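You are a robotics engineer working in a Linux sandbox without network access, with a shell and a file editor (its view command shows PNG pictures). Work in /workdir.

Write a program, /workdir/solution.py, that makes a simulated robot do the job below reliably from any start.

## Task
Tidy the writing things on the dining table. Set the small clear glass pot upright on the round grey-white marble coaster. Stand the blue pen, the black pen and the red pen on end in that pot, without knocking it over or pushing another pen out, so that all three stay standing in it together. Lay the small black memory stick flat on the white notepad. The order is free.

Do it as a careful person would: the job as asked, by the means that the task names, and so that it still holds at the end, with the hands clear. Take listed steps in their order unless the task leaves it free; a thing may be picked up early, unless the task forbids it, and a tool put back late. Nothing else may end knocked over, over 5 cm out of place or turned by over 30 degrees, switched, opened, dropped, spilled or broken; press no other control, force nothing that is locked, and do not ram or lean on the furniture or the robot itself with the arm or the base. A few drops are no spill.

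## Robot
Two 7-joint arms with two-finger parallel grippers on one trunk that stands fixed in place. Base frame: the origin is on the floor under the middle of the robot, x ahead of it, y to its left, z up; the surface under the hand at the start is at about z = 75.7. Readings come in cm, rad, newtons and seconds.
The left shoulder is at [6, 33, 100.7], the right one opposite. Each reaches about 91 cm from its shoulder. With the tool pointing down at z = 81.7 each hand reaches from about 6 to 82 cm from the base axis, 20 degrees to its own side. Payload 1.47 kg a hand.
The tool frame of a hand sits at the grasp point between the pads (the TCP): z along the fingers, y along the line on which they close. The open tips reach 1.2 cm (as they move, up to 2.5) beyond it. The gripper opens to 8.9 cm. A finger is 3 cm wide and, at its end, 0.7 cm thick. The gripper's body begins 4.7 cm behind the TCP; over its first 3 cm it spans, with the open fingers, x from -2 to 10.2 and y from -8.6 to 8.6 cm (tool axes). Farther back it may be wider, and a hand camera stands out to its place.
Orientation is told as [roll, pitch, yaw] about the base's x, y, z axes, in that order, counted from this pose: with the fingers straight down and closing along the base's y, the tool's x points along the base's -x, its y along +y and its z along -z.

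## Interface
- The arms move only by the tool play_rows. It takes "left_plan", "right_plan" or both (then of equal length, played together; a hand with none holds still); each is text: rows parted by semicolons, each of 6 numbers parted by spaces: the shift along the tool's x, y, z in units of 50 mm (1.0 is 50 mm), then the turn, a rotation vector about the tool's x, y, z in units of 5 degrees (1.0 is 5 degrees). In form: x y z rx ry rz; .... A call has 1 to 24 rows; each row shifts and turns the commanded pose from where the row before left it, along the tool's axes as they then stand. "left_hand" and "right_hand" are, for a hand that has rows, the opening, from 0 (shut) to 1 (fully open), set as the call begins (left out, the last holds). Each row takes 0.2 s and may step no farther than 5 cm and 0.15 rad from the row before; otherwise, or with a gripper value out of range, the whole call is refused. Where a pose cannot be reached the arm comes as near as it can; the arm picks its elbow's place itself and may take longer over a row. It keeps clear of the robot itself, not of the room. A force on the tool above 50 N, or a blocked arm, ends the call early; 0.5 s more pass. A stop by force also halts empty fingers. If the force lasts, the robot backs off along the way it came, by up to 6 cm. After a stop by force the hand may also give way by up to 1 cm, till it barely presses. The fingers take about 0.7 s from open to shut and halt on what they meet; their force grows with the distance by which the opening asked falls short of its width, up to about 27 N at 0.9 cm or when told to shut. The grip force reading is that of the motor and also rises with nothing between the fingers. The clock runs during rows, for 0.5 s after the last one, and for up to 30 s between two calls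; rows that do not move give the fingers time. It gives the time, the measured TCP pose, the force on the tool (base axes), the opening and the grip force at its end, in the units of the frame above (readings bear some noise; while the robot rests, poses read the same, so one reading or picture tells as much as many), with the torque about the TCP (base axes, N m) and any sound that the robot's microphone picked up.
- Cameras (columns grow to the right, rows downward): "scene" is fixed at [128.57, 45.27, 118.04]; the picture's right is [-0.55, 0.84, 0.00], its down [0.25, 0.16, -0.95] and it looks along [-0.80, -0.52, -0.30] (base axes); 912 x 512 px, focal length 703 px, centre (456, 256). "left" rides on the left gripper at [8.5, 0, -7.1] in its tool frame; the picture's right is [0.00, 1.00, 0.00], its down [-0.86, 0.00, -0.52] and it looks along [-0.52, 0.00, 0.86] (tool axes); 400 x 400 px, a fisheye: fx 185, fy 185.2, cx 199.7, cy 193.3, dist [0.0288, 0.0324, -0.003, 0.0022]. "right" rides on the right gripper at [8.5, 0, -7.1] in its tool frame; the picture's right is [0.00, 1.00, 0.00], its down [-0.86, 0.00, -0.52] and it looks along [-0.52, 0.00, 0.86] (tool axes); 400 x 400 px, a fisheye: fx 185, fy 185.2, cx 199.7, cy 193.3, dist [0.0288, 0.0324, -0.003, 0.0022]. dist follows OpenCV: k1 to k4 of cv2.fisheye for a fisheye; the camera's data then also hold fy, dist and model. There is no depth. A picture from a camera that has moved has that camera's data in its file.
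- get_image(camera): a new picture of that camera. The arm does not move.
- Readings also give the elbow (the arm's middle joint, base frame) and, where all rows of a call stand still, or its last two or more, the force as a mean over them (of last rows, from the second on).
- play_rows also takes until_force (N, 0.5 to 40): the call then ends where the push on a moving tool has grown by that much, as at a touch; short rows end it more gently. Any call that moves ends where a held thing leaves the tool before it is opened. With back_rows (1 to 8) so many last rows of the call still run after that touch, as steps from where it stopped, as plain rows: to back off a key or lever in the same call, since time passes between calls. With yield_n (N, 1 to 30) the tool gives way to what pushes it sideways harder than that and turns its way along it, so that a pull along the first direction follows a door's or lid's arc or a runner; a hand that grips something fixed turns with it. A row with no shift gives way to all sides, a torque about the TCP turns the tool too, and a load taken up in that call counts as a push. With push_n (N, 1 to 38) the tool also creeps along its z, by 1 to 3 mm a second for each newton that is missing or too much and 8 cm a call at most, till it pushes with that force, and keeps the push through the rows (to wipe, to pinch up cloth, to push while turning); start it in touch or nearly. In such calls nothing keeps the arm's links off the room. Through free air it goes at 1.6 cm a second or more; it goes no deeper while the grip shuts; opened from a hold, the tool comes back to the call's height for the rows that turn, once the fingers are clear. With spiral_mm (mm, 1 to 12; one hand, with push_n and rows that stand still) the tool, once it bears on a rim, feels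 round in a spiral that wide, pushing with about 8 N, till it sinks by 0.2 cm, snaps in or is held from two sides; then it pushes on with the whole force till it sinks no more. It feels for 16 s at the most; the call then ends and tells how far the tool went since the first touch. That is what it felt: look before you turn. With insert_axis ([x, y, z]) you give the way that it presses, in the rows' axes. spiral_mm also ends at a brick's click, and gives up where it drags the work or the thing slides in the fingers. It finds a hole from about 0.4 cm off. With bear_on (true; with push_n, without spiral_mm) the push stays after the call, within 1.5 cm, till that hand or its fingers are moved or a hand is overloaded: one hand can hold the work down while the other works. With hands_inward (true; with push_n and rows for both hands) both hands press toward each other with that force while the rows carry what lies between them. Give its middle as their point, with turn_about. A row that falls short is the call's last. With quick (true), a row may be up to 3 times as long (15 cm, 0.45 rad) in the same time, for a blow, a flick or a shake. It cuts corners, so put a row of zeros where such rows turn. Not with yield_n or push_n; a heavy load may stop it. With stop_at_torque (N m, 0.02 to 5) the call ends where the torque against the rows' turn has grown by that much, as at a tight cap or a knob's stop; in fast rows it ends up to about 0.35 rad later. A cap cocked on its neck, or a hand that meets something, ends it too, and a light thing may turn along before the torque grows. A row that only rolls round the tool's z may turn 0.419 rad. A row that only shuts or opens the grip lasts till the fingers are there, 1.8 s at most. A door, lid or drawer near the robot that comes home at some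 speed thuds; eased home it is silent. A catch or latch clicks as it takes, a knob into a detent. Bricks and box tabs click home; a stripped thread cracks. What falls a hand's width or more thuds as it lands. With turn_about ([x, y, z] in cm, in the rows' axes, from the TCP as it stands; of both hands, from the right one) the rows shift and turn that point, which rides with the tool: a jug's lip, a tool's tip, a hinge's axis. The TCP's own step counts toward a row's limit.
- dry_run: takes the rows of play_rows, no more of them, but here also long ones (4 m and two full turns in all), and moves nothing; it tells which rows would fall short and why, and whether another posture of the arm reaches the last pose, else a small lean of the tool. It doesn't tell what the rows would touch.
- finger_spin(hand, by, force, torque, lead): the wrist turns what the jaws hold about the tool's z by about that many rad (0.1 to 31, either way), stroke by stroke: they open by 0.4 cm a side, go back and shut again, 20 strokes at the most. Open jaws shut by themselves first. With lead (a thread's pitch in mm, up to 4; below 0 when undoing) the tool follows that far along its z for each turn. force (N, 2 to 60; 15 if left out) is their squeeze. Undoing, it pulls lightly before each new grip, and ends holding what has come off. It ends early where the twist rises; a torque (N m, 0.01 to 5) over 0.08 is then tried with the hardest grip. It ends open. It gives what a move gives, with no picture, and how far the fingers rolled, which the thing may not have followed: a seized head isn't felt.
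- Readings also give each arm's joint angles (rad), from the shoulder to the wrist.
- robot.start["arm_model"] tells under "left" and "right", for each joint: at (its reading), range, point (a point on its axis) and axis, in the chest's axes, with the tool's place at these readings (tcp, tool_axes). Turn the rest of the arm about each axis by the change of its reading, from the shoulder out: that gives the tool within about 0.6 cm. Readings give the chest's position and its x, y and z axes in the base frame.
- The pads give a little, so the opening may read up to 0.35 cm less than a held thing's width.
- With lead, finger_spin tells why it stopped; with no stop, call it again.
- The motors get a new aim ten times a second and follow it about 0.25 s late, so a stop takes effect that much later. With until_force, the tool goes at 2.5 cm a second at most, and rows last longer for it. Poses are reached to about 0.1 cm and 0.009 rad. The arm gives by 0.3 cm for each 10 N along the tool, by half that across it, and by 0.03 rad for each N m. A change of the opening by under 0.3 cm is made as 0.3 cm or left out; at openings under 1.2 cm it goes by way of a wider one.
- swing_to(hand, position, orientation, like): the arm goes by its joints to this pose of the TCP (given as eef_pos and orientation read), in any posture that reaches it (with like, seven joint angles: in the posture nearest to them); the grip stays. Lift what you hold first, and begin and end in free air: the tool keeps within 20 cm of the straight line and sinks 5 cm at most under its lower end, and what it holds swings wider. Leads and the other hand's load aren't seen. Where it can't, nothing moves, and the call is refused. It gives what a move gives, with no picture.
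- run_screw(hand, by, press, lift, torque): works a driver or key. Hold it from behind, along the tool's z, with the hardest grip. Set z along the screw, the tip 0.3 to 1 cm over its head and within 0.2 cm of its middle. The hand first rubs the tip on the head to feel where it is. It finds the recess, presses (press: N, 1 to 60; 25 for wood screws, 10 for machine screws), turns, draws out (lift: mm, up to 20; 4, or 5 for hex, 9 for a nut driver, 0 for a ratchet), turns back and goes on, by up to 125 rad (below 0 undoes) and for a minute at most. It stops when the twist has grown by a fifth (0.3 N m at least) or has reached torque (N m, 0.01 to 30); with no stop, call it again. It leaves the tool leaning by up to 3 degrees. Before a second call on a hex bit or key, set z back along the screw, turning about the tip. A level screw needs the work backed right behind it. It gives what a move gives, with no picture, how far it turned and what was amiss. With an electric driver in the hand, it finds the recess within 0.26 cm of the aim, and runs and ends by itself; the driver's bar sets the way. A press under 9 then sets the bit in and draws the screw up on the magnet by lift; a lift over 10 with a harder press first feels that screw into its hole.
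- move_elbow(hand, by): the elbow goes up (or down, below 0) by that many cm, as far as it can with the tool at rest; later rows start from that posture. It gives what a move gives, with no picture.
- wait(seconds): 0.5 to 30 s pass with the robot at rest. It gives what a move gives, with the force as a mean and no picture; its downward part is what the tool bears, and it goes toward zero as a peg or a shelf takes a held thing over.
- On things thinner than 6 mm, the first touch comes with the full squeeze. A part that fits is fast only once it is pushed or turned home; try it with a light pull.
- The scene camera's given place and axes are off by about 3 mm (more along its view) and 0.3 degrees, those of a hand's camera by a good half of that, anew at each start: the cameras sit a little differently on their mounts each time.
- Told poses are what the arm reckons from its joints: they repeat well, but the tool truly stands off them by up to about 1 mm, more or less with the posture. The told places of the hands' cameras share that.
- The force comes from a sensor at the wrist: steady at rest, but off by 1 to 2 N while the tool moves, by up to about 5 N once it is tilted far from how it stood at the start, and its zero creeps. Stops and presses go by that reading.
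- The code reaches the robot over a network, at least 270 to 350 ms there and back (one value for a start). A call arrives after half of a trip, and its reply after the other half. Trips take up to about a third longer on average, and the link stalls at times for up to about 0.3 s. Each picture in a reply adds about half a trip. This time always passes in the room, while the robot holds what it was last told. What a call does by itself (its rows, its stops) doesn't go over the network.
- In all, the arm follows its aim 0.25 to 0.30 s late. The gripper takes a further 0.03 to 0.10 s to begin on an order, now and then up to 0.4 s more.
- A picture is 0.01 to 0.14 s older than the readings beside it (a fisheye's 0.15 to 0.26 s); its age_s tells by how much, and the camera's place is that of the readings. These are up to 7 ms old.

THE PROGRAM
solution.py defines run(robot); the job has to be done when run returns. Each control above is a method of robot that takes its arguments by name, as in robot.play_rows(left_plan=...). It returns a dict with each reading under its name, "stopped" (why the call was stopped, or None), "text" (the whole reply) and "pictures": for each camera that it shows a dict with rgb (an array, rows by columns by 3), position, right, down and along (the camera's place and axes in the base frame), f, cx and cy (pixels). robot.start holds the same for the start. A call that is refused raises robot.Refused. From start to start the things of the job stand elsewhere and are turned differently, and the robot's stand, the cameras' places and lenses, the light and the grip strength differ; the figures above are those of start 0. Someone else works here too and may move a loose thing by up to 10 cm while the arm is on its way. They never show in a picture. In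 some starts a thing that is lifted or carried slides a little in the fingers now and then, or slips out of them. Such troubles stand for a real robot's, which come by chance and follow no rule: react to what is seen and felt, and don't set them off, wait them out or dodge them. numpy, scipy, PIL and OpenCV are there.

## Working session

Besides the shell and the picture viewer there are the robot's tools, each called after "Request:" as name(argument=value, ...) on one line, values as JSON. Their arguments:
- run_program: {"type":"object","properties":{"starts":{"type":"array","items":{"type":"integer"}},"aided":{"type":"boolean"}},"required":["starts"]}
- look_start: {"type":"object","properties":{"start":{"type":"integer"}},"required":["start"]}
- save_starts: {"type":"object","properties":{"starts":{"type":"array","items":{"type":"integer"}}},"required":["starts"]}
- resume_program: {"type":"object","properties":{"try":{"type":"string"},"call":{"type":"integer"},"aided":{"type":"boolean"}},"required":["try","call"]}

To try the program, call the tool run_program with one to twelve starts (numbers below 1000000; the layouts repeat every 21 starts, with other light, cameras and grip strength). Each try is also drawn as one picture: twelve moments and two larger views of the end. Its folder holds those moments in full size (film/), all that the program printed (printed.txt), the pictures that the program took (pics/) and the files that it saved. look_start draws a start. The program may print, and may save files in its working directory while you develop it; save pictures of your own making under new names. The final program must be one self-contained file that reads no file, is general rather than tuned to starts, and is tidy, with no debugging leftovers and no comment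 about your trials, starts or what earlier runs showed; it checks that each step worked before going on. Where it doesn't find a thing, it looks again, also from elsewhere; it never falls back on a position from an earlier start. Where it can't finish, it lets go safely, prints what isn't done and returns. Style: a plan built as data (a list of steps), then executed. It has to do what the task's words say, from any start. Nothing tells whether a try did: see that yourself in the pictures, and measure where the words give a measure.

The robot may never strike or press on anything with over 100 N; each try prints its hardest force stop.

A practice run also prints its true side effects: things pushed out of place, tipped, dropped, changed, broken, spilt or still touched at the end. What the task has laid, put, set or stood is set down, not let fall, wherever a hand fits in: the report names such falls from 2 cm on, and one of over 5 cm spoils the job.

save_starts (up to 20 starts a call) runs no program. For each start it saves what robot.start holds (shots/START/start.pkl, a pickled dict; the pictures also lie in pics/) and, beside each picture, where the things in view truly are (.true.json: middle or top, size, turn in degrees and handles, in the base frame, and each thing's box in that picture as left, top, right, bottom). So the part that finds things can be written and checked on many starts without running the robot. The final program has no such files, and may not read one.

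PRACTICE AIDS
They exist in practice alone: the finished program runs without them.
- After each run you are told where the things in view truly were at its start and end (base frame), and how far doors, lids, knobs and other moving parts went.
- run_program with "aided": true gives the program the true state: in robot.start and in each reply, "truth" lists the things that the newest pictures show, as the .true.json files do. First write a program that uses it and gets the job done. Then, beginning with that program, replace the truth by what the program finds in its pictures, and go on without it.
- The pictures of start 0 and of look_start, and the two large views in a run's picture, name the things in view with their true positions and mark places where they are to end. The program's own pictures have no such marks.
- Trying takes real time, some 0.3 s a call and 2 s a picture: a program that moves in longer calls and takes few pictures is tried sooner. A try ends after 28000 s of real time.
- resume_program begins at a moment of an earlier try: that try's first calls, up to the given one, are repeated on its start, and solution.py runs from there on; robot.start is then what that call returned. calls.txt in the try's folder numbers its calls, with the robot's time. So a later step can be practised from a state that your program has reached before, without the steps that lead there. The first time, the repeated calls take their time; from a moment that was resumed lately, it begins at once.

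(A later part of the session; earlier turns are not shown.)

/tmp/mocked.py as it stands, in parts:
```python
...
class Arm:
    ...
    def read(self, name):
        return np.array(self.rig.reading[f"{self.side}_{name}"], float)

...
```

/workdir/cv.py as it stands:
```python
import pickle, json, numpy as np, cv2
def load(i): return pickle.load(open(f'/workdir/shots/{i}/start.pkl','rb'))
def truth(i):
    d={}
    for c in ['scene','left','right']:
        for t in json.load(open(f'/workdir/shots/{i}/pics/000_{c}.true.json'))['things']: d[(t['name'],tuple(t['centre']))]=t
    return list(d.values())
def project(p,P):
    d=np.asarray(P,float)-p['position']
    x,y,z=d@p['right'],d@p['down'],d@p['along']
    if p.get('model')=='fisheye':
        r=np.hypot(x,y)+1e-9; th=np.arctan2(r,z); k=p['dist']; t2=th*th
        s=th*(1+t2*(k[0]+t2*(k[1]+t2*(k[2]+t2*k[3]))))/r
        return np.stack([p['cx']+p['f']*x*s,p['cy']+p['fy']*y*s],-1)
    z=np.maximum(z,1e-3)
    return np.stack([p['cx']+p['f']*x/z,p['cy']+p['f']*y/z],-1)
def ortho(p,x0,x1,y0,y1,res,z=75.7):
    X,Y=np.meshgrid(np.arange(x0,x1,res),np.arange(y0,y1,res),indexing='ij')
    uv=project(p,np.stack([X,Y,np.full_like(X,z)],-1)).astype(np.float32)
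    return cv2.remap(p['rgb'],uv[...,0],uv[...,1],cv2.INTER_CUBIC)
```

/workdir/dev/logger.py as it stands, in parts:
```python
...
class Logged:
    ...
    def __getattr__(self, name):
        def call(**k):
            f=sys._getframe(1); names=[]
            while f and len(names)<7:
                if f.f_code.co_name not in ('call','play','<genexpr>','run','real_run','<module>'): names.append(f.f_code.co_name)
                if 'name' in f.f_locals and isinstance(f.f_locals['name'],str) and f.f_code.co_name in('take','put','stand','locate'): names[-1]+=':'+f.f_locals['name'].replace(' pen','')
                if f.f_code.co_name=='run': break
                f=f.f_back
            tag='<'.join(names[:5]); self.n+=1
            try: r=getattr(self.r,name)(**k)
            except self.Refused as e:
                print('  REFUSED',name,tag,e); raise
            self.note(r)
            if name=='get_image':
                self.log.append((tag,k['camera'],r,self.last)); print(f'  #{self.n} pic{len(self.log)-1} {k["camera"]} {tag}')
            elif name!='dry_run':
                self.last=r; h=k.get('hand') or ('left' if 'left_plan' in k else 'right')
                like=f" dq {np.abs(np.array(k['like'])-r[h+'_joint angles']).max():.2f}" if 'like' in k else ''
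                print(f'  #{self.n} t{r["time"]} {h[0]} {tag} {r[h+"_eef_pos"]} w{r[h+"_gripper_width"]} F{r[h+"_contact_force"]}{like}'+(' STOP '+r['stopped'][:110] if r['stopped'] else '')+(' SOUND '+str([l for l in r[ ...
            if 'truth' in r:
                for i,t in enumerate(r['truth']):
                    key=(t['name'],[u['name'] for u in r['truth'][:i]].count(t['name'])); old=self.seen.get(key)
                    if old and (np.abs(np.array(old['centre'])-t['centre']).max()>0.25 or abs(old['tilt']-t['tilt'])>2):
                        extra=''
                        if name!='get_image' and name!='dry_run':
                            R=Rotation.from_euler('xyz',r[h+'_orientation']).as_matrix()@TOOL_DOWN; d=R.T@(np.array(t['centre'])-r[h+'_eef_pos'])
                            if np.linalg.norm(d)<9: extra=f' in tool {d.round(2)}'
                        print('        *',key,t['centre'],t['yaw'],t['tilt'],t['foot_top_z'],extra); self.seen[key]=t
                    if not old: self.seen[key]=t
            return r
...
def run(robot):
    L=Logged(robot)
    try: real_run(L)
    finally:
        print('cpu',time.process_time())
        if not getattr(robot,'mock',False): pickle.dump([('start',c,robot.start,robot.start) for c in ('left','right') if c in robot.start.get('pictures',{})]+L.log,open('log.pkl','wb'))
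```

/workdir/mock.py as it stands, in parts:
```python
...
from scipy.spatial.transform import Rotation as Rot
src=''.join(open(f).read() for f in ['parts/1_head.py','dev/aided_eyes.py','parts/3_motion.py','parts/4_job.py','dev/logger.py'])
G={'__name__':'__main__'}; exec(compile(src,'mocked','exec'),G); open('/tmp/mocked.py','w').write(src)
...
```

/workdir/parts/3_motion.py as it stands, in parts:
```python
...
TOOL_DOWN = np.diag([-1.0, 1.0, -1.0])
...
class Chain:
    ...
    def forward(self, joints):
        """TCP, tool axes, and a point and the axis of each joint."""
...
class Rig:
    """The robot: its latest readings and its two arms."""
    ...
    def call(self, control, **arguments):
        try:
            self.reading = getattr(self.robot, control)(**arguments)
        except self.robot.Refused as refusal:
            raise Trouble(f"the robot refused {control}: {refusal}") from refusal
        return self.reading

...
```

```bash
cd /workdir && sed 's/np.float64//g' runs/007_start1/printed.txt | cut -c1-190 | sed -n 25,200p
```

```text
  #22 t37.6 r grip<let_go<put:stick [55.42, -21.22, 79.4] w4.2 F[-0.5, -0.2, 0.3]
  #23 t39.4 r slide<withdraw<let_go<put:stick [55.42, -21.23, 88.43] w4.2 F[-0.5, -0.3, -0.2]
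  #24 t41.9 r swing<travel<begin<look_down_on [55.43, -28.03, 88.95] w4.2 F[-0.3, -0.2, 0.1] dq 0.01
  #25 pic8 right look<look_down_on
  #26 t46.1 r swing<travel<park<begin<take:pot [30.07, -36.94, 100.57] w4.2 F[-0.1, -0.1, 0.1] dq 0.01
  #27 t48.3 l swing<travel<begin<take:pot<put:pot [50.41, 32.88, 91.38] w8.88 F[-0.1, 0.0, -0.2] dq 0.04
  #28 pic9 left look<take:pot<put:pot
  #29 t50.4 l slide<take:pot<put:pot [50.42, 32.92, 87.42] w8.88 F[0.0, -0.2, -0.2]
  #30 pic10 left look<take:pot<put:pot
  #31 t52.2 l slide<take:pot<put:pot [50.31, 32.82, 84.66] w8.88 F[-0.1, -0.1, -0.1]
  #32 pic11 left look<take:pot<put:pot
  #33 t55.5 l slide<feel<close_on<take:pot<put:pot [50.51, 32.92, 80.47] w8.88 F[0.1, -0.3, -0.3]
  #34 t57.6 l grip<close_on<take:pot<put:pot [50.52, 32.9, 80.5] w5.75 F[0.1, 0.1, 0.2]
  #35 t59.1 l slide<put:pot [50.46, 32.88, 83.49] w5.75 F[0.0, -0.3, -1.1]
        * ('yoghurt pot', 0) [50.4, 33.0, 82.1] 74.0 0 [78.7, 85.5]  in tool [-0.09 -0.09  1.39]
  #36 t61.6 l slide<put:pot [46.5, 15.49, 83.51] w5.75 F[0.2, 0.7, -0.9]
        * ('yoghurt pot', 0) [46.4, 15.6, 79.1] 76.0 1 [75.7, 82.6]  in tool [-0.12 -0.06  4.41]
        * ('marble coaster', 0) [44.4, 7.2, 76.3] 158.0 0 [75.7, 76.9] 
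  #37 pic12 left look<put:pot
  #38 t63.9 l slide<put:pot [44.54, 7.16, 83.53] w5.75 F[0.4, 1.0, -1.0]
        * ('yoghurt pot', 0) [44.5, 7.3, 79.1] 76.0 1 [75.7, 82.6]  in tool [-0.08 -0.11  4.43]
        * ('marble coaster', 0) [42.4, -1.0, 76.3] 158.0 0 [75.7, 76.9] 
  #39 pic13 left look<put:pot
  #40 t66.2 l slide<put:pot [42.43, -0.99, 83.54] w5.75 F[-0.4, 0.7, 0.3]
        * ('yoghurt pot', 0) [42.4, -0.8, 79.2] 76.0 1 [75.7, 82.6]  in tool [-0.08 -0.17  4.34]
        * ('marble coaster', 0) [40.3, -9.2, 76.3] 157.0 0 [75.7, 76.9] 
  #41 pic14 left look<put:pot
  #42 t68.4 l slide<put:pot [40.48, -9.16, 83.58] w5.75 F[-0.2, 2.4, 2.2]
        * ('yoghurt pot', 0) [40.5, -9.0, 79.2] 76.0 2 [75.7, 82.7]  in tool [-0.02 -0.15  4.38]
        * ('marble coaster', 0) [38.0, -17.2, 76.3] 154.0 0 [75.7, 76.9] 
        * ('pen', 2) [34.9, -22.9, 76.2] -14.0 0 [75.7, 76.8] 
  #43 pic15 left look<put:pot
  #44 t70.7 l slide<put:pot [38.09, -17.18, 83.59] w5.75 F[0.1, 3.0, 4.4]
        * ('yoghurt pot', 0) [38.1, -17.0, 79.2] 76.0 1 [75.7, 82.7]  in tool [-0.04 -0.16  4.39]
        * ('marble coaster', 0) [35.4, -25.1, 76.3] 151.0 0 [75.7, 76.9] 
        * ('pen', 2) [31.2, -29.8, 76.2] -39.0 0 [75.7, 76.8] 
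  #45 pic16 left look<put:pot
  #46 t76.3 l slide<put:pot [50.54, 32.61, 83.53] w5.75 F[-0.7, -3.2, 6.5]
        * ('yoghurt pot', 0) [50.5, 32.7, 79.1] 76.0 1 [75.7, 82.6]  in tool [-0.07 -0.12  4.43]
  #47 t77.6 l slide<feel<put:pot [50.54, 32.78, 83.47] w5.75 F[-0.1, -0.4, -1.0] STOP stopped in row 2 (left hand): the force on the tool changed by as much as was asked; the commanded pose 
  #48 t79.5 l grip<let_go<put:pot [50.57, 32.78, 83.47] w8.88 F[0.1, -0.2, -0.2]
  #49 t81.2 l slide<withdraw<let_go<put:pot [50.57, 32.78, 92.47] w8.88 F[-0.1, -0.1, -0.6]
  #50 t83.6 l swing<travel<park<begin<look_down_on [30.0, 36.95, 100.61] w8.88 F[0.1, -0.1, -0.5] dq 0.01
  #51 t86.7 r swing<travel<begin<look_down_on<locate:coaster [38.86, -31.05, 93.01] w4.2 F[-0.6, -0.6, 0.1] dq 0.01
  #52 pic17 right look<look_down_on<locate:coaster<put:pot
the coaster was not where the pot was brought
  #53 t90.3 r swing<swing<travel<begin<take:pot [59.25, -1.97, 97.75] w4.2 F[-0.6, -0.4, 0.4] dq 0.04
  #54 t93.2 r swing<swing<travel<begin<take:pot [50.47, 32.89, 91.41] w4.2 F[-1.0, -0.3, 0.4] dq 0.07
  #55 pic18 right look<take:pot<put:pot
  #56 t96.2 r slide<take:pot<put:pot [50.35, 32.93, 87.36] w8.88 F[-1.4, -0.1, 0.6]
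  #57 pic19 right look<take:pot<put:pot
  #58 t98.2 r slide<take:pot<put:pot [50.61, 32.86, 84.78] w8.88 F[-0.8, -0.1, 0.3]
  #59 pic20 right look<take:pot<put:pot
  #60 t101.5 r slide<feel<close_on<take:pot<put:pot [50.49, 32.89, 80.41] w8.88 F[-1.0, -0.2, 0.6]
  #61 t103.5 r grip<close_on<take:pot<put:pot [50.52, 32.91, 80.43] w5.75 F[-1.2, -0.4, 0.8]
  #62 t105.1 r slide<put:pot [50.47, 32.86, 83.32] w5.75 F[-1.1, 0.0, -0.9]
        * ('yoghurt pot', 0) [50.5, 32.9, 82.0] 76.0 0 [78.6, 85.4]  in tool [-0.63  0.04  1.16]
  #63 t110.8 r slide<put:pot [35.62, -25.03, 83.52] w5.75 F[-1.0, -0.2, -0.5]
        * ('yoghurt pot', 0) [35.6, -25.0, 82.2] 76.0 0 [78.8, 85.6]  in tool [-0.64 -0.01  1.16]
  #64 pic21 right look<put:pot
  #65 t113.4 r slide<feel<put:pot [35.55, -25.05, 81.61] w5.75 F[-1.6, -0.5, 1.2] STOP stopped in row 5 (right hand): the force on the tool changed by as much as was asked; the commanded pos
        * ('yoghurt pot', 0) [35.6, -25.0, 80.3] 76.0 0 [76.9, 83.7]  in tool [-0.62  0.06  1.15]
  #66 t114.9 r grip<let_go<put:pot [35.55, -25.05, 81.61] w8.88 F[-1.1, -0.2, 0.5]
  #67 t116.6 r slide<withdraw<let_go<put:pot [35.5, -25.06, 90.63] w8.88 F[-1.2, -0.2, 0.3]
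  #68 t118.4 r swing<travel<begin<look_down_on [38.99, -30.95, 89.03] w8.88 F[-1.0, -0.2, 0.1] dq 0.01
  #69 pic22 right look<look_down_on
  #70 t120.5 r swing<travel<begin<look_down_on [38.98, -30.93, 89.04] w8.88 F[-0.7, -0.2, 0.3] dq 0.01
  #71 pic23 right look<look_down_on
no clear way to take the red pen
no clear way to take the red pen
no clear way to take the red pen
  #72 t123.1 r swing<travel<begin<take:blue<stand:blue [42.61, -34.16, 87.39] w8.88 F[-0.2, -0.7, 0.4] dq 0.06
  #73 pic24 right look<take:blue<stand:blue
  #74 t125.2 r slide<take:blue<stand:blue [42.69, -34.14, 83.3] w3.0 F[-0.7, -0.3, 0.7]
  #75 pic25 right look<take:blue<stand:blue
  #76 t127.0 r slide<take:blue<stand:blue [42.64, -34.13, 80.64] w3.0 F[-0.5, -0.2, 0.2]
  #77 pic26 right look<take:blue<stand:blue
  #78 t129.8 r slide<feel<close_on<take:blue<stand:blue [42.66, -34.15, 78.45] w3.0 F[-0.8, -0.3, 1.5] STOP stopped in row 6 (right hand): the force on the tool changed by as much as was ask
  #79 t131.3 r grip<close_on<take:blue<stand:blue [42.67, -34.16, 78.48] w1.12 F[-0.2, -0.5, 1.3]
  #80 t133.0 r slide<stand:blue [42.56, -34.2, 87.46] w1.07 F[-0.5, -0.7, 0.4]
        * ('pen', 0) [42.6, -29.7, 85.2] 89.0 0 [84.6, 85.8]  in tool [4.04 0.   3.  ]
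  #81 t135.0 r swing<travel<begin<stand:blue [44.81, -34.47, 98.82] w1.07 F[-0.4, -0.3, -0.1] dq 0.01
        * ('pen', 0) [45.6, -30.1, 96.3] 88.0 17 [95.2, 97.5]  in tool [3.98 0.01 3.2 ]
  #82 t137.8 r swing<travel<begin<stand:blue [34.94, -26.66, 108.36] w1.07 F[-0.1, 0.5, -0.7] dq 0.02
        * ('pen', 0) [36.7, -26.9, 103.5] 71.0 77 [97.6, 109.4]  in tool [4.07 0.01 3.19]
  #83 t139.2 r swing<travel<begin<stand:blue [35.74, -25.73, 101.1] w1.07 F[0.0, 0.4, -0.6] dq 0.01
        * ('pen', 0) [36.6, -27.2, 96.2] 121.0 83 [90.2, 102.3]  in tool [4.05 0.02 3.25]
  #84 pic27 right look<stand:blue
   held blue pen expected [ 9.92 -0.    4.  ] [-0.99  0.   -0.17] true [9.81 0.02 4.52] [-0.98 -0.   -0.22]
blue pen right (-60, (1.0054887957797098))
  #85 t141.5 r slide<stand:blue [35.17, -24.91, 95.97] w1.07 F[-0.1, 0.6, -0.5]
        * ('pen', 0) [35.9, -26.1, 90.9] 120.0 79 [84.9, 96.9]  in tool [4.13 0.03 3.26]
  #86 pic28 right look<stand:blue
   held blue pen expected [9.81 0.   4.52] [-0.98 -0.   -0.22] true [10.    0.03  4.5 ] [-0.98 -0.   -0.21]
blue pen right (-60, (1.0054887957797074))
  #87 t146.4 r slide<feel<stand:blue [34.49, -23.76, 88.28] w1.12 F[0.0, 0.5, 0.6] STOP stopped in row 17 (right hand): the force on the tool changed by as much as was asked; the commanded p
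        * ('pen', 0) [35.2, -25.0, 83.3] 121.0 80 [77.3, 89.3]  in tool [4.08 0.02 3.2 ]
  #88 t147.7 r grip<stand:blue [34.49, -23.76, 88.27] w2.4 F[0.1, 0.6, -0.4]
        * ('pen', 0) [36.3, -25.6, 82.6] 126.0 66 [77.1, 88.1]  in tool [4.31 0.69 4.44]
  #89 t150.2 r slide<stand:blue [33.04, -21.38, 97.9] w2.4 F[-0.2, 0.7, -0.6]
  #90 t152.3 r swing<travel<begin<look_down_on<look_into_pot [32.88, -21.71, 105.61] w2.4 F[0.0, 0.5, -0.5] dq 0.00
  #91 t155.1 r swing<travel<begin<look_down_on<look_into_pot [40.44, -30.71, 101.18] w2.4 F[-0.4, -0.2, 0.2] dq 0.02
  #92 t156.5 r swing<travel<begin<look_down_on<look_into_pot [39.08, -30.95, 90.97] w2.4 F[-0.5, -0.5, 0.3] dq 0.05
  #93 pic29 right look<look_down_on<look_into_pot<stand:blue
   potted blue pen end [-0.73  1.37 -0.48] lean 24 heading -54 66 [77.1, 88.1]
  #94 t160.3 r swing<travel<park<begin<take:black [29.97, -36.85, 100.62] w2.4 F[-0.3, -0.2, 0.1] dq 0.01
  #95 t163.0 l swing<swing<travel<begin<take:black [53.18, 34.5, 108.2] w8.88 F[0.0, -0.2, -0.1] dq 0.01
  #96 t165.7 l swing<swing<travel<begin<take:black [30.24, 25.95, 87.32] w8.88 F[-0.2, -0.4, -0.7] dq 0.03
  #97 pic30 left look<take:black<stand:black
  #98 t167.7 l slide<take:black<stand:black [30.26, 25.92, 83.36] w3.0 F[-0.2, 0.0, -0.9]
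  #99 pic31 left look<take:black<stand:black
  #100 t169.5 l slide<take:black<stand:black [30.18, 25.9, 80.67] w3.0 F[0.2, -0.1, -0.4]
  #101 pic32 left look<take:black<stand:black
  #102 t172.2 l slide<feel<close_on<take:black<stand:black [30.2, 25.94, 78.47] w2.95 F[-0.7, 0.4, 1.1] STOP stopped in row 6 (left hand): the force on the tool changed by as much as was ask
  #103 t173.5 l grip<close_on<take:black<stand:black [30.27, 25.93, 78.48] w1.12 F[-0.1, -0.1, -0.2]
  #104 t175.4 l slide<stand:black [30.19, 25.94, 87.52] w1.07 F[-0.1, 0.0, -1.2]
        * ('pen', 1) [31.9, 21.8, 85.2] -68.0 1 [84.6, 85.8]  in tool [ 4.01 -0.04  3.06]
  REFUSED swing_to swing<travel<begin<stand:black it found no way there; nothing moved
the robot refused swing_to: it found no way there; nothing moved
  REFUSED swing_to swing<swing<travel<begin<look_down_on it found no way there; nothing moved
the robot refused swing_to: it found no way there; nothing moved
  REFUSED swing_to swing<swing<travel<begin<look_down_on it found no way there; nothing moved
the robot refused swing_to: it found no way there; nothing moved
  REFUSED swing_to swing<swing<travel<park it found no way there; nothing moved
cpu 8.971321167
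Traceback (most recent call last):
  File "solution.py", line 402, in call
    self.reading = getattr(self.robot, control)(**arguments)
                   ~~~~~~~~~~~~~~~~~~~~~~~~~~~~^^^^^^^^^^^^^
  File "solution.py", line 835, in call
    try: r=getattr(self.r,name)(**k)
           ~~~~~~~~~~~~~~~~~~~~^^^^^
Refused: it found no way there; nothing moved

The above exception was the direct cause of the following exception:

Traceback (most recent call last):
  File "solution.py", line 860, in run
    try: real_run(L)
         ~~~~~~~~^^^
  File "solution.py", line 816, in run
    job.park(arm)
    ~~~~~~~~^^^^^
  File "solution.py", line 530, in park
    if not self.travel(arm, self.parked[arm]):
           ~~~~~~~~~~~^^^^^^^^^^^^^^^^^^^^^^^
  File "solution.py", line 519, in travel
    arm.swing(posture)
    ~~~~~~~~~^^^^^^^^^
  File "solution.py", line 334, in swing
    self.swing((self.joints + joints) / 2)
    ~~~~~~~~~~^^^^^^^^^^^^^^^^^^^^^^^^^^^^
  File "solution.py", line 339, in swing
    self.rig.call("swing_to", hand=self.side, position=tcp[0].tolist(), orientation=orientation.tolist(),
    ~~~~~~~~~~~~~^^^^^^^^^^^^^^^^^^^^^^^^^^^^^^^^^^^^^^^^^^^^^^^^^^^^^^^^^^^^^^^^^^^^^^^^^^^^^^^^^^^^^^^^
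  File "solution.py", line 404, in call
    raise Trouble(f"the robot refused {control}: {refusal}") from refusal
<run_path>.Trouble: the robot refused swing_to: it found no way there; nothing moved
```

View /workdir/runs/007_start2/film.png

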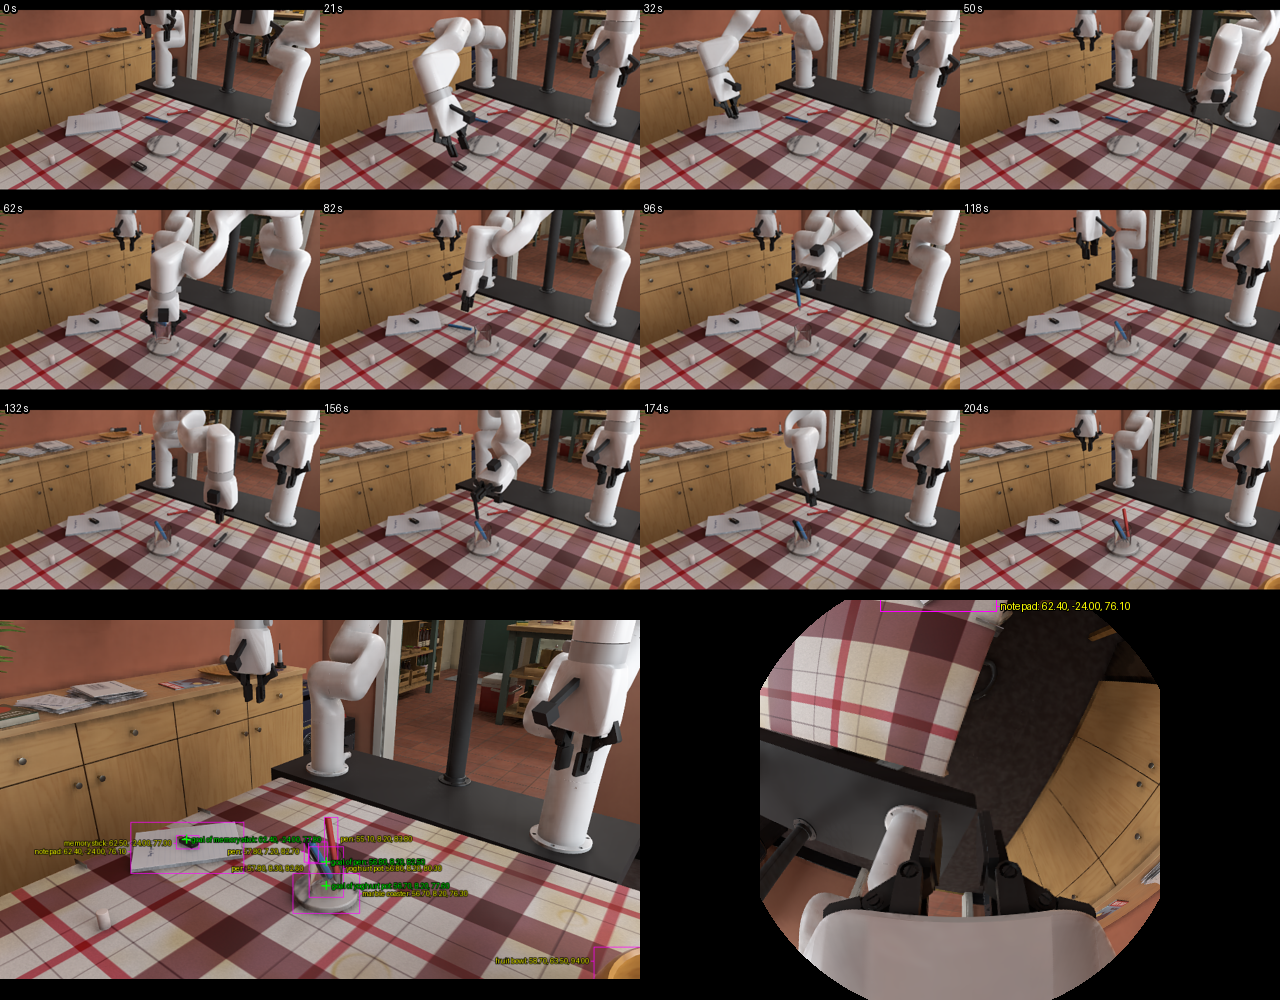

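```bash
cd /workdir && ls runs/007_start0 runs/007_start0/pics | head -20; sed -n 52,58p runs/007_start0/calls.txt | cut -c1-600; echo; grep -n swing runs/007_start1/calls.txt | tail -7 | cut -c1-500; echo; grep -n swing runs/007_start3/calls.txt | tail -4 | cut -c1-500; python - <<'E'
import cv,numpy as np
np.set_printoptions(precision=3,suppress=True,linewidth=150)
s=cv.load(0)
for h in('left','right'):
    m=s['arm_model'][h]; print(np.array(m['range']).T); print(np.array(m['point'])); print(np.array(m['axis']))
E
```

```text
runs/007_start0:
calls.txt
film
film.png
pics
printed.txt
solution.py

runs/007_start0/pics:
000_left.json
000_left.png
000_right.json
000_right.png
000_scene.json
000_scene.png
002_left.json
002_left.png
005_left.json
005_left.png
007_right.json
52 85.2 s play_rows
53 87.1 s play_rows
54 90.1 s swing_to
55 93.7 s swing_to
56 94.1 s get_image

83:83 139.2 s swing_to
90:90 152.3 s swing_to
91:91 155.1 s swing_to
92:92 156.5 s swing_to
94:94 160.3 s swing_to
95:95 163.0 s swing_to
96:96 165.7 s swing_to

55:55 91.4 s swing_to
62:62 105.5 s swing_to
64:64 110.2 s swing_to
73:73 122.3 s swing_to
[[-3.054 -2.025 -3.054 -0.052 -3.054 -1.658 -3.054]
 [ 3.054  2.059  3.054  3.159  3.054  3.107  3.054]]
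[[ 6.   33.    0.  ]
 [ 6.   33.    0.  ]
 [ 1.3  42.71 27.24]
 [ 5.15 39.61 29.01]
 [31.38 17.84 37.45]
 [31.38 17.84 37.45]
 [37.06 12.8  27.75]]
[[ 0.     0.    -1.   ]
 [ 0.9    0.436  0.   ]
 [ 0.161 -0.331 -0.93 ]
 [ 0.659  0.737 -0.149]
 [-0.747  0.664 -0.023]
 [ 0.664  0.747  0.001]
 [ 0.    -0.001  1.   ]]
[[-3.054 -2.025 -3.054 -0.052 -3.054 -1.658 -3.054]
 [ 3.054  2.059  3.054  3.159  3.054  3.107  3.054]]
[[  6.   -33.     0.  ]
 [  6.   -33.     0.  ]
 [ -0.52 -48.87  23.75]
 [  3.08 -46.22  26.51]
 [ 28.23 -24.91  38.61]
 [ 28.23 -24.91  38.61]
 [ 33.76 -19.69  28.91]]
[[ 0.     0.     1.   ]
 [-0.925  0.38   0.   ]
 [-0.222 -0.542  0.811]
 [-0.694  0.672  0.259]
 [ 0.715  0.686  0.137]
 [-0.692  0.722 -0.006]
 [ 0.004 -0.004 -1.   ]]
```

```bash
cd /workdir && python - <<'E'
s=open('dev/logger.py').read()
s=s.replace("""print('  REFUSED',name,tag,e); raise""","""print('  REFUSED',name,tag,e,{a:np.round(b,2).tolist() if isinstance(b,list) else b for a,b in k.items()},'from',self.last[k.get('hand','left')+'_joint angles']); raise""")
s=s.replace("""f" dq {np.abs(np.array(k['like'])-r[h+'_joint angles']).max():.2f}\"""","""f" dq {np.abs(np.array(k['like'])-r[h+'_joint angles']).max():.2f} q {np.round(k['like'],2).tolist()}\"""")
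open('dev/logger.py','w').write(s)
E
for i in 0 3; do python mock.py -v $i | grep 'swing.*stand' | cut -c1-170; echo; done
python - <<'E'
import pickle,numpy as np
for r,h in (('007_start0','left'),('007_start1','left'),('007_start3','right')):
    log=pickle.load(open(f'runs/{r}/log.pkl','rb')) if __import__('os').path.exists(f'runs/{r}/log.pkl') else None
    if log is None: print(r,'no log'); continue
    for e in log[-3:]: print(r,e[0],e[3][h+'_joint angles'])
E
ls runs/007_start2 runs/007_start1/pics | head -30
```

```text
  #45 t75.9 l swing<travel<begin<take:black<stand:black [43.05, 1.58, 87.35] w8.9 F[0, 0, 0] dq 0.00 q [0.76, 0.14, 0.01, 2.17, -0.24, 0.79, 1.45]
  #54 t89.5 l swing<swing<travel<begin<stand:black [58.46, -12.59, 97.17] w1.1 F[0, 0, 0] dq 0.00 q [0.76, 0.39, 0.01, 1.9, 0.54, 0.02, 1.84]
  #55 t91.7 l swing<swing<travel<begin<stand:black [68.6, 2.2, 101.05] w1.1 F[0, 0, 0] dq 0.00 q [0.77, 0.63, 0.0, 1.64, 1.31, -0.75, 2.23]
  #65 t111.2 l swing<travel<begin<take:red<stand:red [47.92, -15.1, 87.35] w2.4 F[0, 0, 0] dq 0.00 q [0.94, 0.82, -0.09, 1.09, -0.02, 1.38, 2.59]
  #74 t125.1 l swing<swing<travel<begin<stand:red [59.73, -24.25, 95.08] w1.1 F[0, 0, 0] dq 0.00 q [0.81, 0.71, 0.0, 1.39, 0.58, 0.33, 2.45]
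  #75 t127.6 l swing<swing<travel<begin<stand:red [69.2, 4.0, 101.05] w1.1 F[0, 0, 0] dq 0.00 q [0.73, 0.61, 0.01, 1.69, 1.25, -0.73, 2.28]
  #85 t149.0 r swing<travel<begin<take:blue<stand:blue [50.88, -32.14, 87.35] w7.3 F[0, 0, 0] dq 0.00 q [0.1, 0.02, -0.02, 2.33, -0.24, 0.74, 1.35]
  #94 t164.2 r swing<travel<begin<stand:blue [69.2, 0.7, 101.05] w1.1 F[0, 0, 0] dq 0.00 q [0.58, 0.41, 0.0, 1.74, -1.84, 0.57, -1.03]

  #46 t76.3 r swing<travel<begin<take:red<stand:red [43.68, -8.59, 87.35] w7.3 F[0, 0, 0] dq 0.00 q [0.48, 0.11, 0.03, 2.18, 0.19, 0.94, -2.16]
  #55 t90.8 r swing<travel<begin<stand:red [61.45, 6.5, 100.55] w1.1 F[0, 0, 0] dq 0.00 q [0.75, 0.34, -0.01, 1.82, -1.51, 0.64, -1.24]
  #64 t109.9 r swing<travel<begin<take:black<stand:black [32.53, 15.45, 87.35] w2.4 F[0, 0, 0] dq 0.00 q [1.12, 0.43, 0.01, 1.74, -0.18, 1.06, 2.15]
  #73 t125.9 r swing<travel<begin<stand:black [58.78, 7.97, 101.06] w1.1 F[0, 0, 0] dq 0.00 q [0.98, 0.44, -0.05, 1.72, -1.44, 1.06, -1.09]
  #94 t163.7 l swing<travel<begin<stand:blue [63.4, 2.36, 106.06] w1.1 F[0, 0, 0] dq 0.00 q [0.69, 0.3, -0.0, 1.63, -0.9, 0.98, -1.51]
  #95 t166.3 l swing<travel<begin<stand:blue [58.8, 5.3, 101.05] w1.1 F[0, 0, 0] dq 0.00 q [0.61, 0.05, -0.0, 2.2, -1.96, 0.62, -0.87]

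007_start0 no log
007_start1 no log
007_start3 no log
runs/007_start1/pics:
000_left.json
000_left.png
000_right.json
000_right.png
000_scene.json
000_scene.png
002_left.json
002_left.png
005_left.json
005_left.png
007_right.json
007_right.png
010_right.json
010_right.png
012_right.json
012_right.png
015_right.json
015_right.png
017_right.json
017_right.png
025_right.json
025_right.png
031_right.json
031_right.png
035_left.json
035_left.png
037_left.json
037_left.png
040_left.json
```

```bash
cd /workdir && ls -la runs/007_start2 runs/005_start0 | head -40; cat runs/007_start2/pics/025_*.json; ls runs/007_start2/pics | tr '\n' ' '; tail -3 runs/007_start2/printed.txt
```

```text
runs/005_start0:
total 35156
drwxr-xr-x  4 agent agent     4096 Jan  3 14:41 .
drwxr-xr-x 10 agent agent     4096 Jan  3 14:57 ..
-rw-r--r--  1 agent agent     2604 Jan  1  1970 calls.txt
drwxr-xr-x  2 agent agent     4096 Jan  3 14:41 film
-rw-r--r--  1 agent agent  1602267 Jan  1  1970 film.png
-rw-r--r--  1 agent agent 34334606 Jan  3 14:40 log.pkl
drwxr-xr-x  2 agent agent     4096 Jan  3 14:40 pics
-rw-r--r--  1 agent agent    21776 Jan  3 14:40 printed.txt
-rw-r--r--  1 agent agent     8654 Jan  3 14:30 solution.py

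runs/007_start2:
total 1620
drwxr-xr-x  4 agent agent    4096 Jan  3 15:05 .
drwxr-xr-x 10 agent agent    4096 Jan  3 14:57 ..
-rw-r--r--  1 agent agent    2397 Jan  1  1970 calls.txt
drwxr-xr-x  2 agent agent    4096 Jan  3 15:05 film
-rw-r--r--  1 agent agent 1576438 Jan  1  1970 film.png
drwxr-xr-x  2 agent agent    4096 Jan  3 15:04 pics
-rw-r--r--  1 agent agent   13923 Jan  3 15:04 printed.txt
-rw-r--r--  1 agent agent   42514 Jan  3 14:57 solution.py
000_left.json 000_left.png 000_right.json 000_right.png 000_scene.json 000_scene.png 002_left.json 002_left.png 005_left.json 005_left.png 007_right.json 007_right.png 010_right.json 010_right.png 012_right.json 012_right.png 015_right.json 015_right.png 017_right.json 017_right.png 024_right.json 024_right.png 030_right.json 030_right.png 034_left.json 034_left.png 037_left.json 037_left.png 039_left.json 039_left.png 046_left.json 046_left.png 052_left.json 052_left.png 054_left.json 054_left.png 057_left.json 057_left.png 059_left.json 059_left.png 063_left.json 063_left.png 065_left.json 065_left.png 067_left.json 067_left.png 074_left.json 074_left.png 076_left.json 076_left.png 083_left.json 083_left.png 088_right.json 088_right.png 090_right.json 090_right.png 093_right.json 093_right.png 100_right.json 100_right.png 102_right.json 102_right.png 105_right.json 105_right.png 107_right.json 107_right.png 114_right.json 114_right.png 117_right.json 117_right.png 123_right.json 123_right.png 125_right.json 125_right.png 128_right.json 128_right.png 130_right.json 130_right.png 136_right.json 136_right.png 138_right.json 138_right.png 144_right.json 144_right.png    potted red pen end [-1.63  0.41  0.21] lean 4 heading -99 86 [77.8, 89.8]
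  #118 t203.4 r swing<travel<park [29.97, -36.93, 100.6] w2.4 F[0.2, 0.1, -0.2] dq 0.01
cpu 10.465430049cat: 'runs/007_start2/pics/025_*.json': No such file or directory
```

```bash
cd /workdir && sed -i "s/if not getattr(robot,'mock',False):/if getattr(robot,'mock',False) is not True:/" dev/logger.py && cat > dev/e4.py <<'E'
import pickle
def run(robot):
    s=robot.start
    if 'arm_model' not in s:
        print(list(s.keys()))
    rig=Rig(robot)
    arm=min(rig.arms,key=lambda a:a.width)
    print(arm.side,arm.joints,arm.position)
    goal={'left':np.array([0.77, 0.63, 0.0, 1.64, 1.31, -0.75, 2.23]),'right':np.array([0.98, 0.44, -0.05, 1.72, -1.44, 1.06, -1.09])}[arm.side]
    def dry(goal):
        P,F,_,_=arm.chain.forward(np.linspace(arm.joints,goal,21))
        rows=[[*(F[i].T@(P[i+1]-P[i])/5),*np.degrees(Rotation.from_matrix(F[i].T@F[i+1]).as_rotvec())/5] for i in range(20)]
        r=robot.dry_run(**{arm.side+'_plan':'; '.join(' '.join(f'{v:.4f}' for v in row) for row in rows)})
        print(r['text'])
    dry(goal)
    start=arm.joints
    for share in (1,0.9,0.8,0.7,0.6,0.5,0.4,0.3,0.2):
        q=start+share*(goal-start)
        p,f,_,_=arm.chain.forward(q)
        try:
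            rig.call('swing_to',hand=arm.side,position=p[0].tolist(),orientation=Rotation.from_matrix(f[0]@TOOL_DOWN).as_euler('xyz').tolist(),like=q.tolist())
            print('ok',share,q.round(2),arm.joints); break
        except Trouble as t: print(share,t)
    dry(goal)
    q=goal; p,f,_,_=arm.chain.forward(q)
    for like in ({'like':q.tolist()},{}):
        try:
            rig.call('swing_to',hand=arm.side,position=p[0].tolist(),orientation=Rotation.from_matrix(f[0]@TOOL_DOWN).as_euler('xyz').tolist(),**like)
            print('ok',like,arm.joints); break
        except Trouble as t: print(like,t)
E
cat parts/1_head.py dev/aided_eyes.py parts/3_motion.py dev/e4.py > solution.py
```

```text
(no output)
```

Request:
resume_program(try="007_start0", call=54)

```text
start 0: the program ran to its end; ended at 96 s after 6 calls; force stops 0; side effects: biro is still touched; picture: runs/008_start0/film.png
truly, at the start (base frame, cm): yoghurt pot middle [45.4, 27.7, 79.1], turned 9.0 degrees; marble coaster middle [67.8, 2.5, 76.3], turned 70.0 degrees; pen middle [52.9, -36.1, 76.2], turned -63.0 degrees; pen middle [46.9, 3.8, 76.2], turned 30.0 degrees; pen middle [47.3, -10.7, 76.2], turned 98.0 degrees; memory stick middle [81.2, 0.5, 76.2], turned -93.0 degrees; notepad middle [70.8, -32.3, 76.1], turned 180.0 degrees
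truly, at the end (base frame, cm): yoghurt pot middle [67.8, 2.4, 80.3], turned 10.0 degrees; marble coaster middle [67.8, 2.5, 76.3], turned 70.0 degrees; pen middle [52.9, -36.1, 76.2], turned -63.0 degrees; pen middle [70.0, 2.4, 96.6], turned 177.0 degrees; pen middle [47.3, -10.7, 76.2], turned 98.0 degrees; memory stick middle [70.7, -32.7, 77.0], turned -95.0 degrees; notepad middle [70.8, -32.3, 76.1], turned 180.0 degrees; comb middle [88.5, 24.4, 76.0], turned -21.0 degrees; lip balm middle [96.0, -22.6, 77.2], turned -93.0 degrees
left [0.764 0.387 0.002 1.901 0.529 0.033 1.855] [ 58.36 -12.77  97.17]
every row is in reach
1 the robot refused swing_to: it found no way there; nothing moved
0.9 the robot refused swing_to: it found no way there; nothing moved
ok 0.8 [ 0.77  0.58  0.    1.69  1.15 -0.59  2.16] [ 0.745  0.583  0.031  1.686  1.162 -0.602  2.133]
every row is in reach
ok {'like': [0.77, 0.63, 0.0, 1.64, 1.31, -0.75, 2.23]} [ 0.75   0.632  0.028  1.642  1.295 -0.766  2.231]
```

```bash
cd /workdir && cat > /tmp/t1.py <<'E'
import sys; sys.path.insert(0,'/workdir')
import numpy as np, cv, mock
np.set_printoptions(precision=2,suppress=True,linewidth=170)
G=mock.G; s=cv.load(0)
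ch={h:G['Chain'](s['arm_model'][h],np.array(s['chest position'])) for h in('left','right')}
def rep(h,a,b,tag):
    P,F,pts,_=ch[h].forward(np.linspace(a,b,21))
    d=P[-1]-P[0]; t=np.clip((P-P[0])@d/(d@d),0,1)
    print(tag,'len',np.linalg.norm(d).round(1),'stray',np.linalg.norm(P-np.linspace(P[0],P[-1],21),axis=1).max().round(1),np.linalg.norm(P-P[0]-t[:,None]*d,axis=1).max().round(1),'sink',(min(P[0,2],P[-1,2])-P[:,2].min()).round(1),'rise',(P[:,2].max()-max(P[0,2],P[-1,2])).round(1),'dq',np.abs(np.array(a)-b).max().round(2))
a=np.array([0.764,0.387,0.002,1.901,0.529,0.033,1.855]); g=np.array([0.77, 0.63, 0.0, 1.64, 1.31, -0.75, 2.23])
for sh in (1,.9,.8): rep('left',a,a+sh*(g-a),sh)
rep('left',[0.76, 0.14, 0.01, 2.17, -0.24, 0.79, 1.45],a,'ok')
rep('right',[1.12, 0.43, 0.01, 1.74, -0.18, 1.06, 2.15],[0.98, 0.44, -0.05, 1.72, -1.44, 1.06, -1.09],'ref')
rep('right',[0.48, 0.11, 0.03, 2.18, 0.19, 0.94, -2.16],[0.75, 0.34, -0.01, 1.82, -1.51, 0.64, -1.24],'ok')
E
python /tmp/t1.py; grep -h 'swing.*stand' runs/007_start[23]/printed.txt | cut -c1-150
```

```text
1 len 18.6 stray 4.3 4.3 sink 0.0 rise 0.5 dq 0.78
0.9 len 17.1 stray 3.5 3.5 sink 0.0 rise 0.2 dq 0.7
0.8 len 15.4 stray 2.8 2.8 sink 0.0 rise 0.0 dq 0.63
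ok len 22.9 stray 4.1 4.0 sink 0.0 rise 0.0 dq 0.77
ref len 30.1 stray 3.0 2.9 sink 0.0 rise 0.0 dq 3.24
ok len 26.3 stray 6.3 6.0 sink 0.0 rise 0.0 dq 1.7
  #44 t75.7 l swing<travel<begin<take:blue<stand:blue [43.09, -2.43, 87.31] w8.88 F[0.1, -0.3, -0.1] dq 0.04
  #49 t81.5 l swing<travel<begin<take:blue<stand:blue [51.71, -3.44, 87.36] w3.04 F[0.0, 0.1, -0.3] dq 0.03
  #58 t95.8 l swing<travel<begin<stand:blue [57.55, 7.9, 101.11] w1.09 F[0.1, 0.7, -0.2] dq 0.02
  #81 t137.5 r swing<travel<begin<take:black<stand:black [43.94, 22.16, 87.38] w0.0 F[0.3, 0.3, -0.1] dq 0.01
  #90 t150.9 r swing<travel<begin<stand:black [58.16, 9.81, 104.45] w1.09 F[0.0, -0.8, -0.9] dq 0.02
  #91 t153.2 r swing<travel<begin<stand:black [58.1, 6.74, 101.0] w1.09 F[0.1, -1.0, -1.2] dq 0.01
  #100 t172.1 r swing<travel<begin<take:red<stand:red [36.15, -4.37, 87.3] w2.4 F[-0.1, 0.2, 0.0] dq 0.14
  #109 t186.7 r swing<travel<begin<stand:red [58.15, 9.98, 101.16] w1.09 F[-0.2, -1.3, -1.2] dq 0.02
  #46 t78.6 r swing<travel<begin<take:red<stand:red [43.66, -8.5, 87.34] w7.28 F[-0.3, -0.2, 0.1] dq 0.02
  #55 t91.4 r swing<travel<begin<stand:red [61.49, 6.52, 100.61] w1.08 F[-0.5, -0.2, 0.2] dq 0.01
  #64 t110.2 r swing<travel<begin<take:black<stand:black [32.52, 15.45, 87.38] w2.4 F[-0.5, -0.3, 0.1] dq 0.03
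  REFUSED swing_to swing<travel<begin<stand:black it found no way there; nothing moved
```

```bash
cd /workdir && sed 's/np.float64//g' runs/007_start2/printed.txt | cut -c1-150 | sed -n 48,112p; grep -h 'in tool' runs/007_start[03]/printed.txt | cut -c1-150
```

```text
  #42 t72.3 l swing<travel<begin<look_down_on [60.17, 14.09, 89.01] w8.88 F[-0.1, 0.2, -0.3] dq 0.01
  #43 pic14 left look<look_down_on
  #44 t75.7 l swing<travel<begin<take:blue<stand:blue [43.09, -2.43, 87.31] w8.88 F[0.1, -0.3, -0.1] dq 0.04
  #45 pic15 left look<take:blue<stand:blue
  #46 t77.9 l slide<take:blue<stand:blue [43.0, -2.4, 83.32] w3.04 F[0.0, -0.2, -0.1]
        * ('pen', 0) [50.1, -7.3, 76.2] -71.0 0 [75.7, 76.8] 
  #47 pic16 left look<take:blue<stand:blue
        * ('pen', 0) [53.3, -7.6, 76.2] -69.0 0 [75.7, 76.8] 
  #48 t79.8 l slide<withdraw<take:blue<stand:blue [43.04, -2.4, 87.39] w3.04 F[-0.1, -0.3, -0.1]
  #49 t81.5 l swing<travel<begin<take:blue<stand:blue [51.71, -3.44, 87.36] w3.04 F[0.0, 0.1, -0.3] dq 0.03
  #50 pic17 left look<take:blue<stand:blue
  #51 t83.7 l slide<take:blue<stand:blue [51.77, -3.45, 83.35] w3.04 F[0.3, -0.1, 0.2]
  #52 pic18 left look<take:blue<stand:blue
  #53 t85.6 l slide<take:blue<stand:blue [51.67, -3.49, 80.62] w3.04 F[0.2, 0.0, -0.1]
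  #54 pic19 left look<take:blue<stand:blue
  #55 t88.4 l slide<feel<close_on<take:blue<stand:blue [51.63, -3.48, 78.42] w3.04 F[0.0, 0.2, 0.4] STOP stopped in row 6 (left hand): the force on th
  #56 t89.9 l grip<close_on<take:blue<stand:blue [51.7, -3.43, 78.42] w1.09 F[-0.1, 0.0, 0.6]
  #57 t91.7 l slide<stand:blue [51.65, -3.33, 87.4] w1.09 F[-0.2, -0.3, -0.2]
        * ('pen', 0) [53.2, -7.5, 85.2] -69.0 0 [84.7, 85.8]  in tool [4.01 0.04 2.92]
  #58 t95.8 l swing<travel<begin<stand:blue [57.55, 7.9, 101.11] w1.09 F[0.1, 0.7, -0.2] dq 0.02
        * ('pen', 0) [59.0, 7.9, 96.3] 180.0 81 [90.2, 102.3]  in tool [ 4.05 -0.01  2.98]
  #59 pic20 left look<stand:blue
   held blue pen expected [ 9.94 -0.    3.92] [-0.99  0.   -0.17] true [10.04 -0.02  4.11] [-0.98  0.   -0.18]
blue pen left (0, (1.0054887957797056))
  #60 t98.2 l slide<stand:blue [56.58, 7.82, 95.87] w1.09 F[-0.1, 0.6, -0.2]
        * ('pen', 0) [57.9, 7.8, 91.0] -180.0 80 [85.0, 97.0]  in tool [ 4.08 -0.02  2.97]
  #61 pic21 left look<stand:blue
   held blue pen expected [10.04 -0.    4.11] [-0.98  0.   -0.18] true [ 9.97 -0.01  4.11] [-0.98 -0.   -0.19]
blue pen left (0, (1.0054887957797056))
  #62 t103.3 l slide<feel<stand:blue [55.54, 8.03, 88.2] w1.12 F[0.2, 0.5, 0.5] STOP stopped in row 17 (left hand): the force on the tool changed by a
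        * ('pen', 0) [56.9, 8.0, 83.3] 180.0 80 [77.3, 89.3]  in tool [ 4.1  -0.03  3.01]
  #63 t104.7 l grip<stand:blue [55.54, 8.03, 88.19] w2.4 F[0.0, 0.6, -0.2]
        * ('pen', 0) [57.7, 8.4, 82.6] -179.0 64 [77.1, 88.1]  in tool [4.46 0.37 4.  ]
  #64 t107.2 l slide<stand:blue [52.65, 8.08, 97.8] w2.4 F[-0.1, 0.7, -0.1]
  #65 t111.3 l swing<travel<begin<look_down_on<look_into_pot [53.42, 14.18, 91.02] w2.4 F[0.0, 0.0, -0.3] dq 0.11
  #66 pic22 left look<look_down_on<look_into_pot<stand:blue
   potted blue pen end [-1.73  0.15 -0.39] lean 26 heading 1 64 [77.1, 88.1]
  #67 t114.6 l swing<travel<park<begin<take:black [30.01, 36.95, 100.55] w2.4 F[-0.1, 0.0, 0.1] dq 0.01
  #68 t117.6 r swing<swing<travel<begin<take:black [49.97, -13.63, 105.08] w4.19 F[-0.1, 0.3, -0.2] dq 0.03
  #69 t120.6 r swing<swing<travel<begin<take:black [44.12, 22.01, 87.43] w4.19 F[0.0, 0.3, -0.2] dq 0.01
  #70 pic23 right look<take:black<stand:black
  #71 t123.6 r slide<take:black<stand:black [43.95, 22.06, 83.23] w3.01 F[-0.3, 0.1, 0.0]
  #72 pic24 right look<take:black<stand:black
  #73 t125.6 r slide<take:black<stand:black [44.11, 22.08, 80.77] w3.01 F[-0.1, 0.2, 0.2]
  #74 pic25 right look<take:black<stand:black
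  #75 t128.5 r slide<feel<close_on<take:black<stand:black [44.06, 22.0, 78.41] w3.01 F[-0.5, 0.0, 0.5] STOP stopped in row 7 (right hand): the force o
  #76 t129.9 r grip<close_on<take:black<stand:black [43.93, 21.99, 78.45] w1.12 F[-0.3, 0.4, 0.0]
  #77 t131.6 r slide<stand:black [44.02, 22.11, 87.68] w0.0 F[0.0, 0.3, 1.3] STOP stopped in row 4 (right hand): the held thing left the tool; the com
  #78 t132.9 r slide<withdraw<check_hold<stand:black [44.04, 22.07, 89.66] w0.0 F[-0.1, 0.3, -0.3]
  #79 t134.9 r swing<travel<begin<look_down_on<locate:black [49.99, 18.72, 93.03] w0.0 F[0.2, 0.4, 0.1] dq 0.07
  #80 pic26 right look<look_down_on<locate:black<check_hold<stand:black
the black pen slipped out of the fingers
  #81 t137.5 r swing<travel<begin<take:black<stand:black [43.94, 22.16, 87.38] w0.0 F[0.3, 0.3, -0.1] dq 0.01
  #82 pic27 right look<take:black<stand:black
  #83 t139.6 r slide<take:black<stand:black [43.91, 22.14, 83.4] w3.01 F[0.1, 0.2, 0.2]
  #84 pic28 right look<take:black<stand:black
  #85 t141.5 r slide<take:black<stand:black [44.05, 22.08, 80.56] w3.01 F[0.3, 0.1, -0.3]
  #86 pic29 right look<take:black<stand:black
  #87 t144.4 r slide<feel<close_on<take:black<stand:black [43.89, 22.1, 78.41] w3.01 F[-0.3, 0.3, 0.7] STOP stopped in row 6 (right hand): the force o
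  #88 t145.9 r grip<close_on<take:black<stand:black [43.9, 22.1, 78.44] w1.09 F[0.1, 0.6, 0.6]
  #89 t147.6 r slide<stand:black [43.86, 22.11, 87.32] w1.09 F[0.1, 0.2, -0.9]
        * ('pen', 1) [39.4, 21.9, 85.1] -177.0 0 [84.6, 85.7]  in tool [4.01 0.03 2.97]
  #90 t150.9 r swing<travel<begin<stand:black [58.16, 9.81, 104.45] w1.09 F[0.0, -0.8, -0.9] dq 0.02
        * ('pen', 1) [57.3, 10.0, 99.6] 164.0 54 [94.4, 104.8]  in tool [ 3.98 -0.02  2.91]
  #91 t153.2 r swing<travel<begin<stand:black [58.1, 6.74, 101.0] w1.09 F[0.1, -1.0, -1.2] dq 0.01
        * ('memory stick', 0) [81.1, 0.2, 79.2] -94.0 0 [78.6, 79.7]  in tool [-1.35  0.29  1.69]
        * ('memory stick', 0) [70.5, -32.6, 79.4] -95.0 0 [78.9, 79.9]  in tool [-1.47  0.29  1.72]
        * ('memory stick', 0) [70.7, -32.7, 77.0] -95.0 0 [76.5, 77.5]  in tool [-1.41  0.35  1.72]
        * ('yoghurt pot', 0) [45.4, 27.6, 82.1] 10.0 0 [78.7, 85.5]  in tool [-0.01  0.02  1.33]
        * ('yoghurt pot', 0) [67.8, 2.4, 82.1] 10.0 0 [78.7, 85.5]  in tool [-0.07  0.08  1.22]
        * ('yoghurt pot', 0) [67.8, 2.4, 80.3] 10.0 0 [76.9, 83.7]  in tool [-0.03  0.03  1.24]
        * ('pen', 1) [46.8, 3.8, 85.2] 30.0 0 [84.6, 85.7]  in tool [ 3.93 -0.    2.87]
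        * ('pen', 1) [60.3, -11.1, 93.1] 73.0 55 [88.6, 97.6]  in tool [ 3.85 -0.06  2.9 ]
        * ('pen', 1) [40.7, 5.9, 91.0] 60.0 2 [90.2, 91.7]  in tool [ 3.88 -0.03  2.85]
        * ('memory stick', 0) [73.6, 6.8, 79.2] -85.0 0 [78.7, 79.7]  in tool [-1.07 -0.03  1.99]
        * ('memory stick', 0) [67.7, -26.2, 79.3] -85.0 0 [78.8, 79.8]  in tool [-0.98 -0.01  1.98]
        * ('memory stick', 0) [67.7, -26.2, 77.0] -85.0 0 [76.5, 77.5]  in tool [-1.02 -0.1   1.98]
        * ('yoghurt pot', 0) [60.9, 22.9, 82.1] 62.0 0 [78.7, 85.5]  in tool [-0.06 -0.09  1.25]
        * ('yoghurt pot', 0) [57.5, 7.1, 82.1] 62.0 0 [78.7, 85.5]  in tool [-0.05 -0.06  1.24]
        * ('yoghurt pot', 0) [57.6, 7.1, 80.3] 62.0 0 [76.9, 83.7]  in tool [-0.05 -0.08  1.27]
        * ('pen', 2) [40.1, -6.2, 85.3] 146.0 0 [84.7, 85.8]  in tool [ 3.93 -0.02  2.93]
        * ('pen', 2) [62.2, 6.6, 95.7] -180.0 72 [89.8, 101.6]  in tool [4.02 0.08 2.91]
        * ('pen', 2) [60.5, 6.5, 90.5] -180.0 72 [84.6, 96.4]  in tool [4.01 0.01 2.88]
        * ('pen', 2) [58.4, 6.5, 83.1] -180.0 72 [77.2, 89.0]  in tool [4.04 0.05 2.85]
        * ('pen', 2) [58.6, 6.8, 82.6] -178.0 59 [77.1, 88.0]  in tool [4.38 0.35 3.25]
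        * ('pen', 1) [35.1, 11.9, 85.2] -53.0 0 [84.7, 85.8]  in tool [3.93 0.01 3.03]
        * ('pen', 1) [40.8, 10.1, 90.9] -60.0 2 [90.2, 91.7]  in tool [3.94 0.05 3.05]
```

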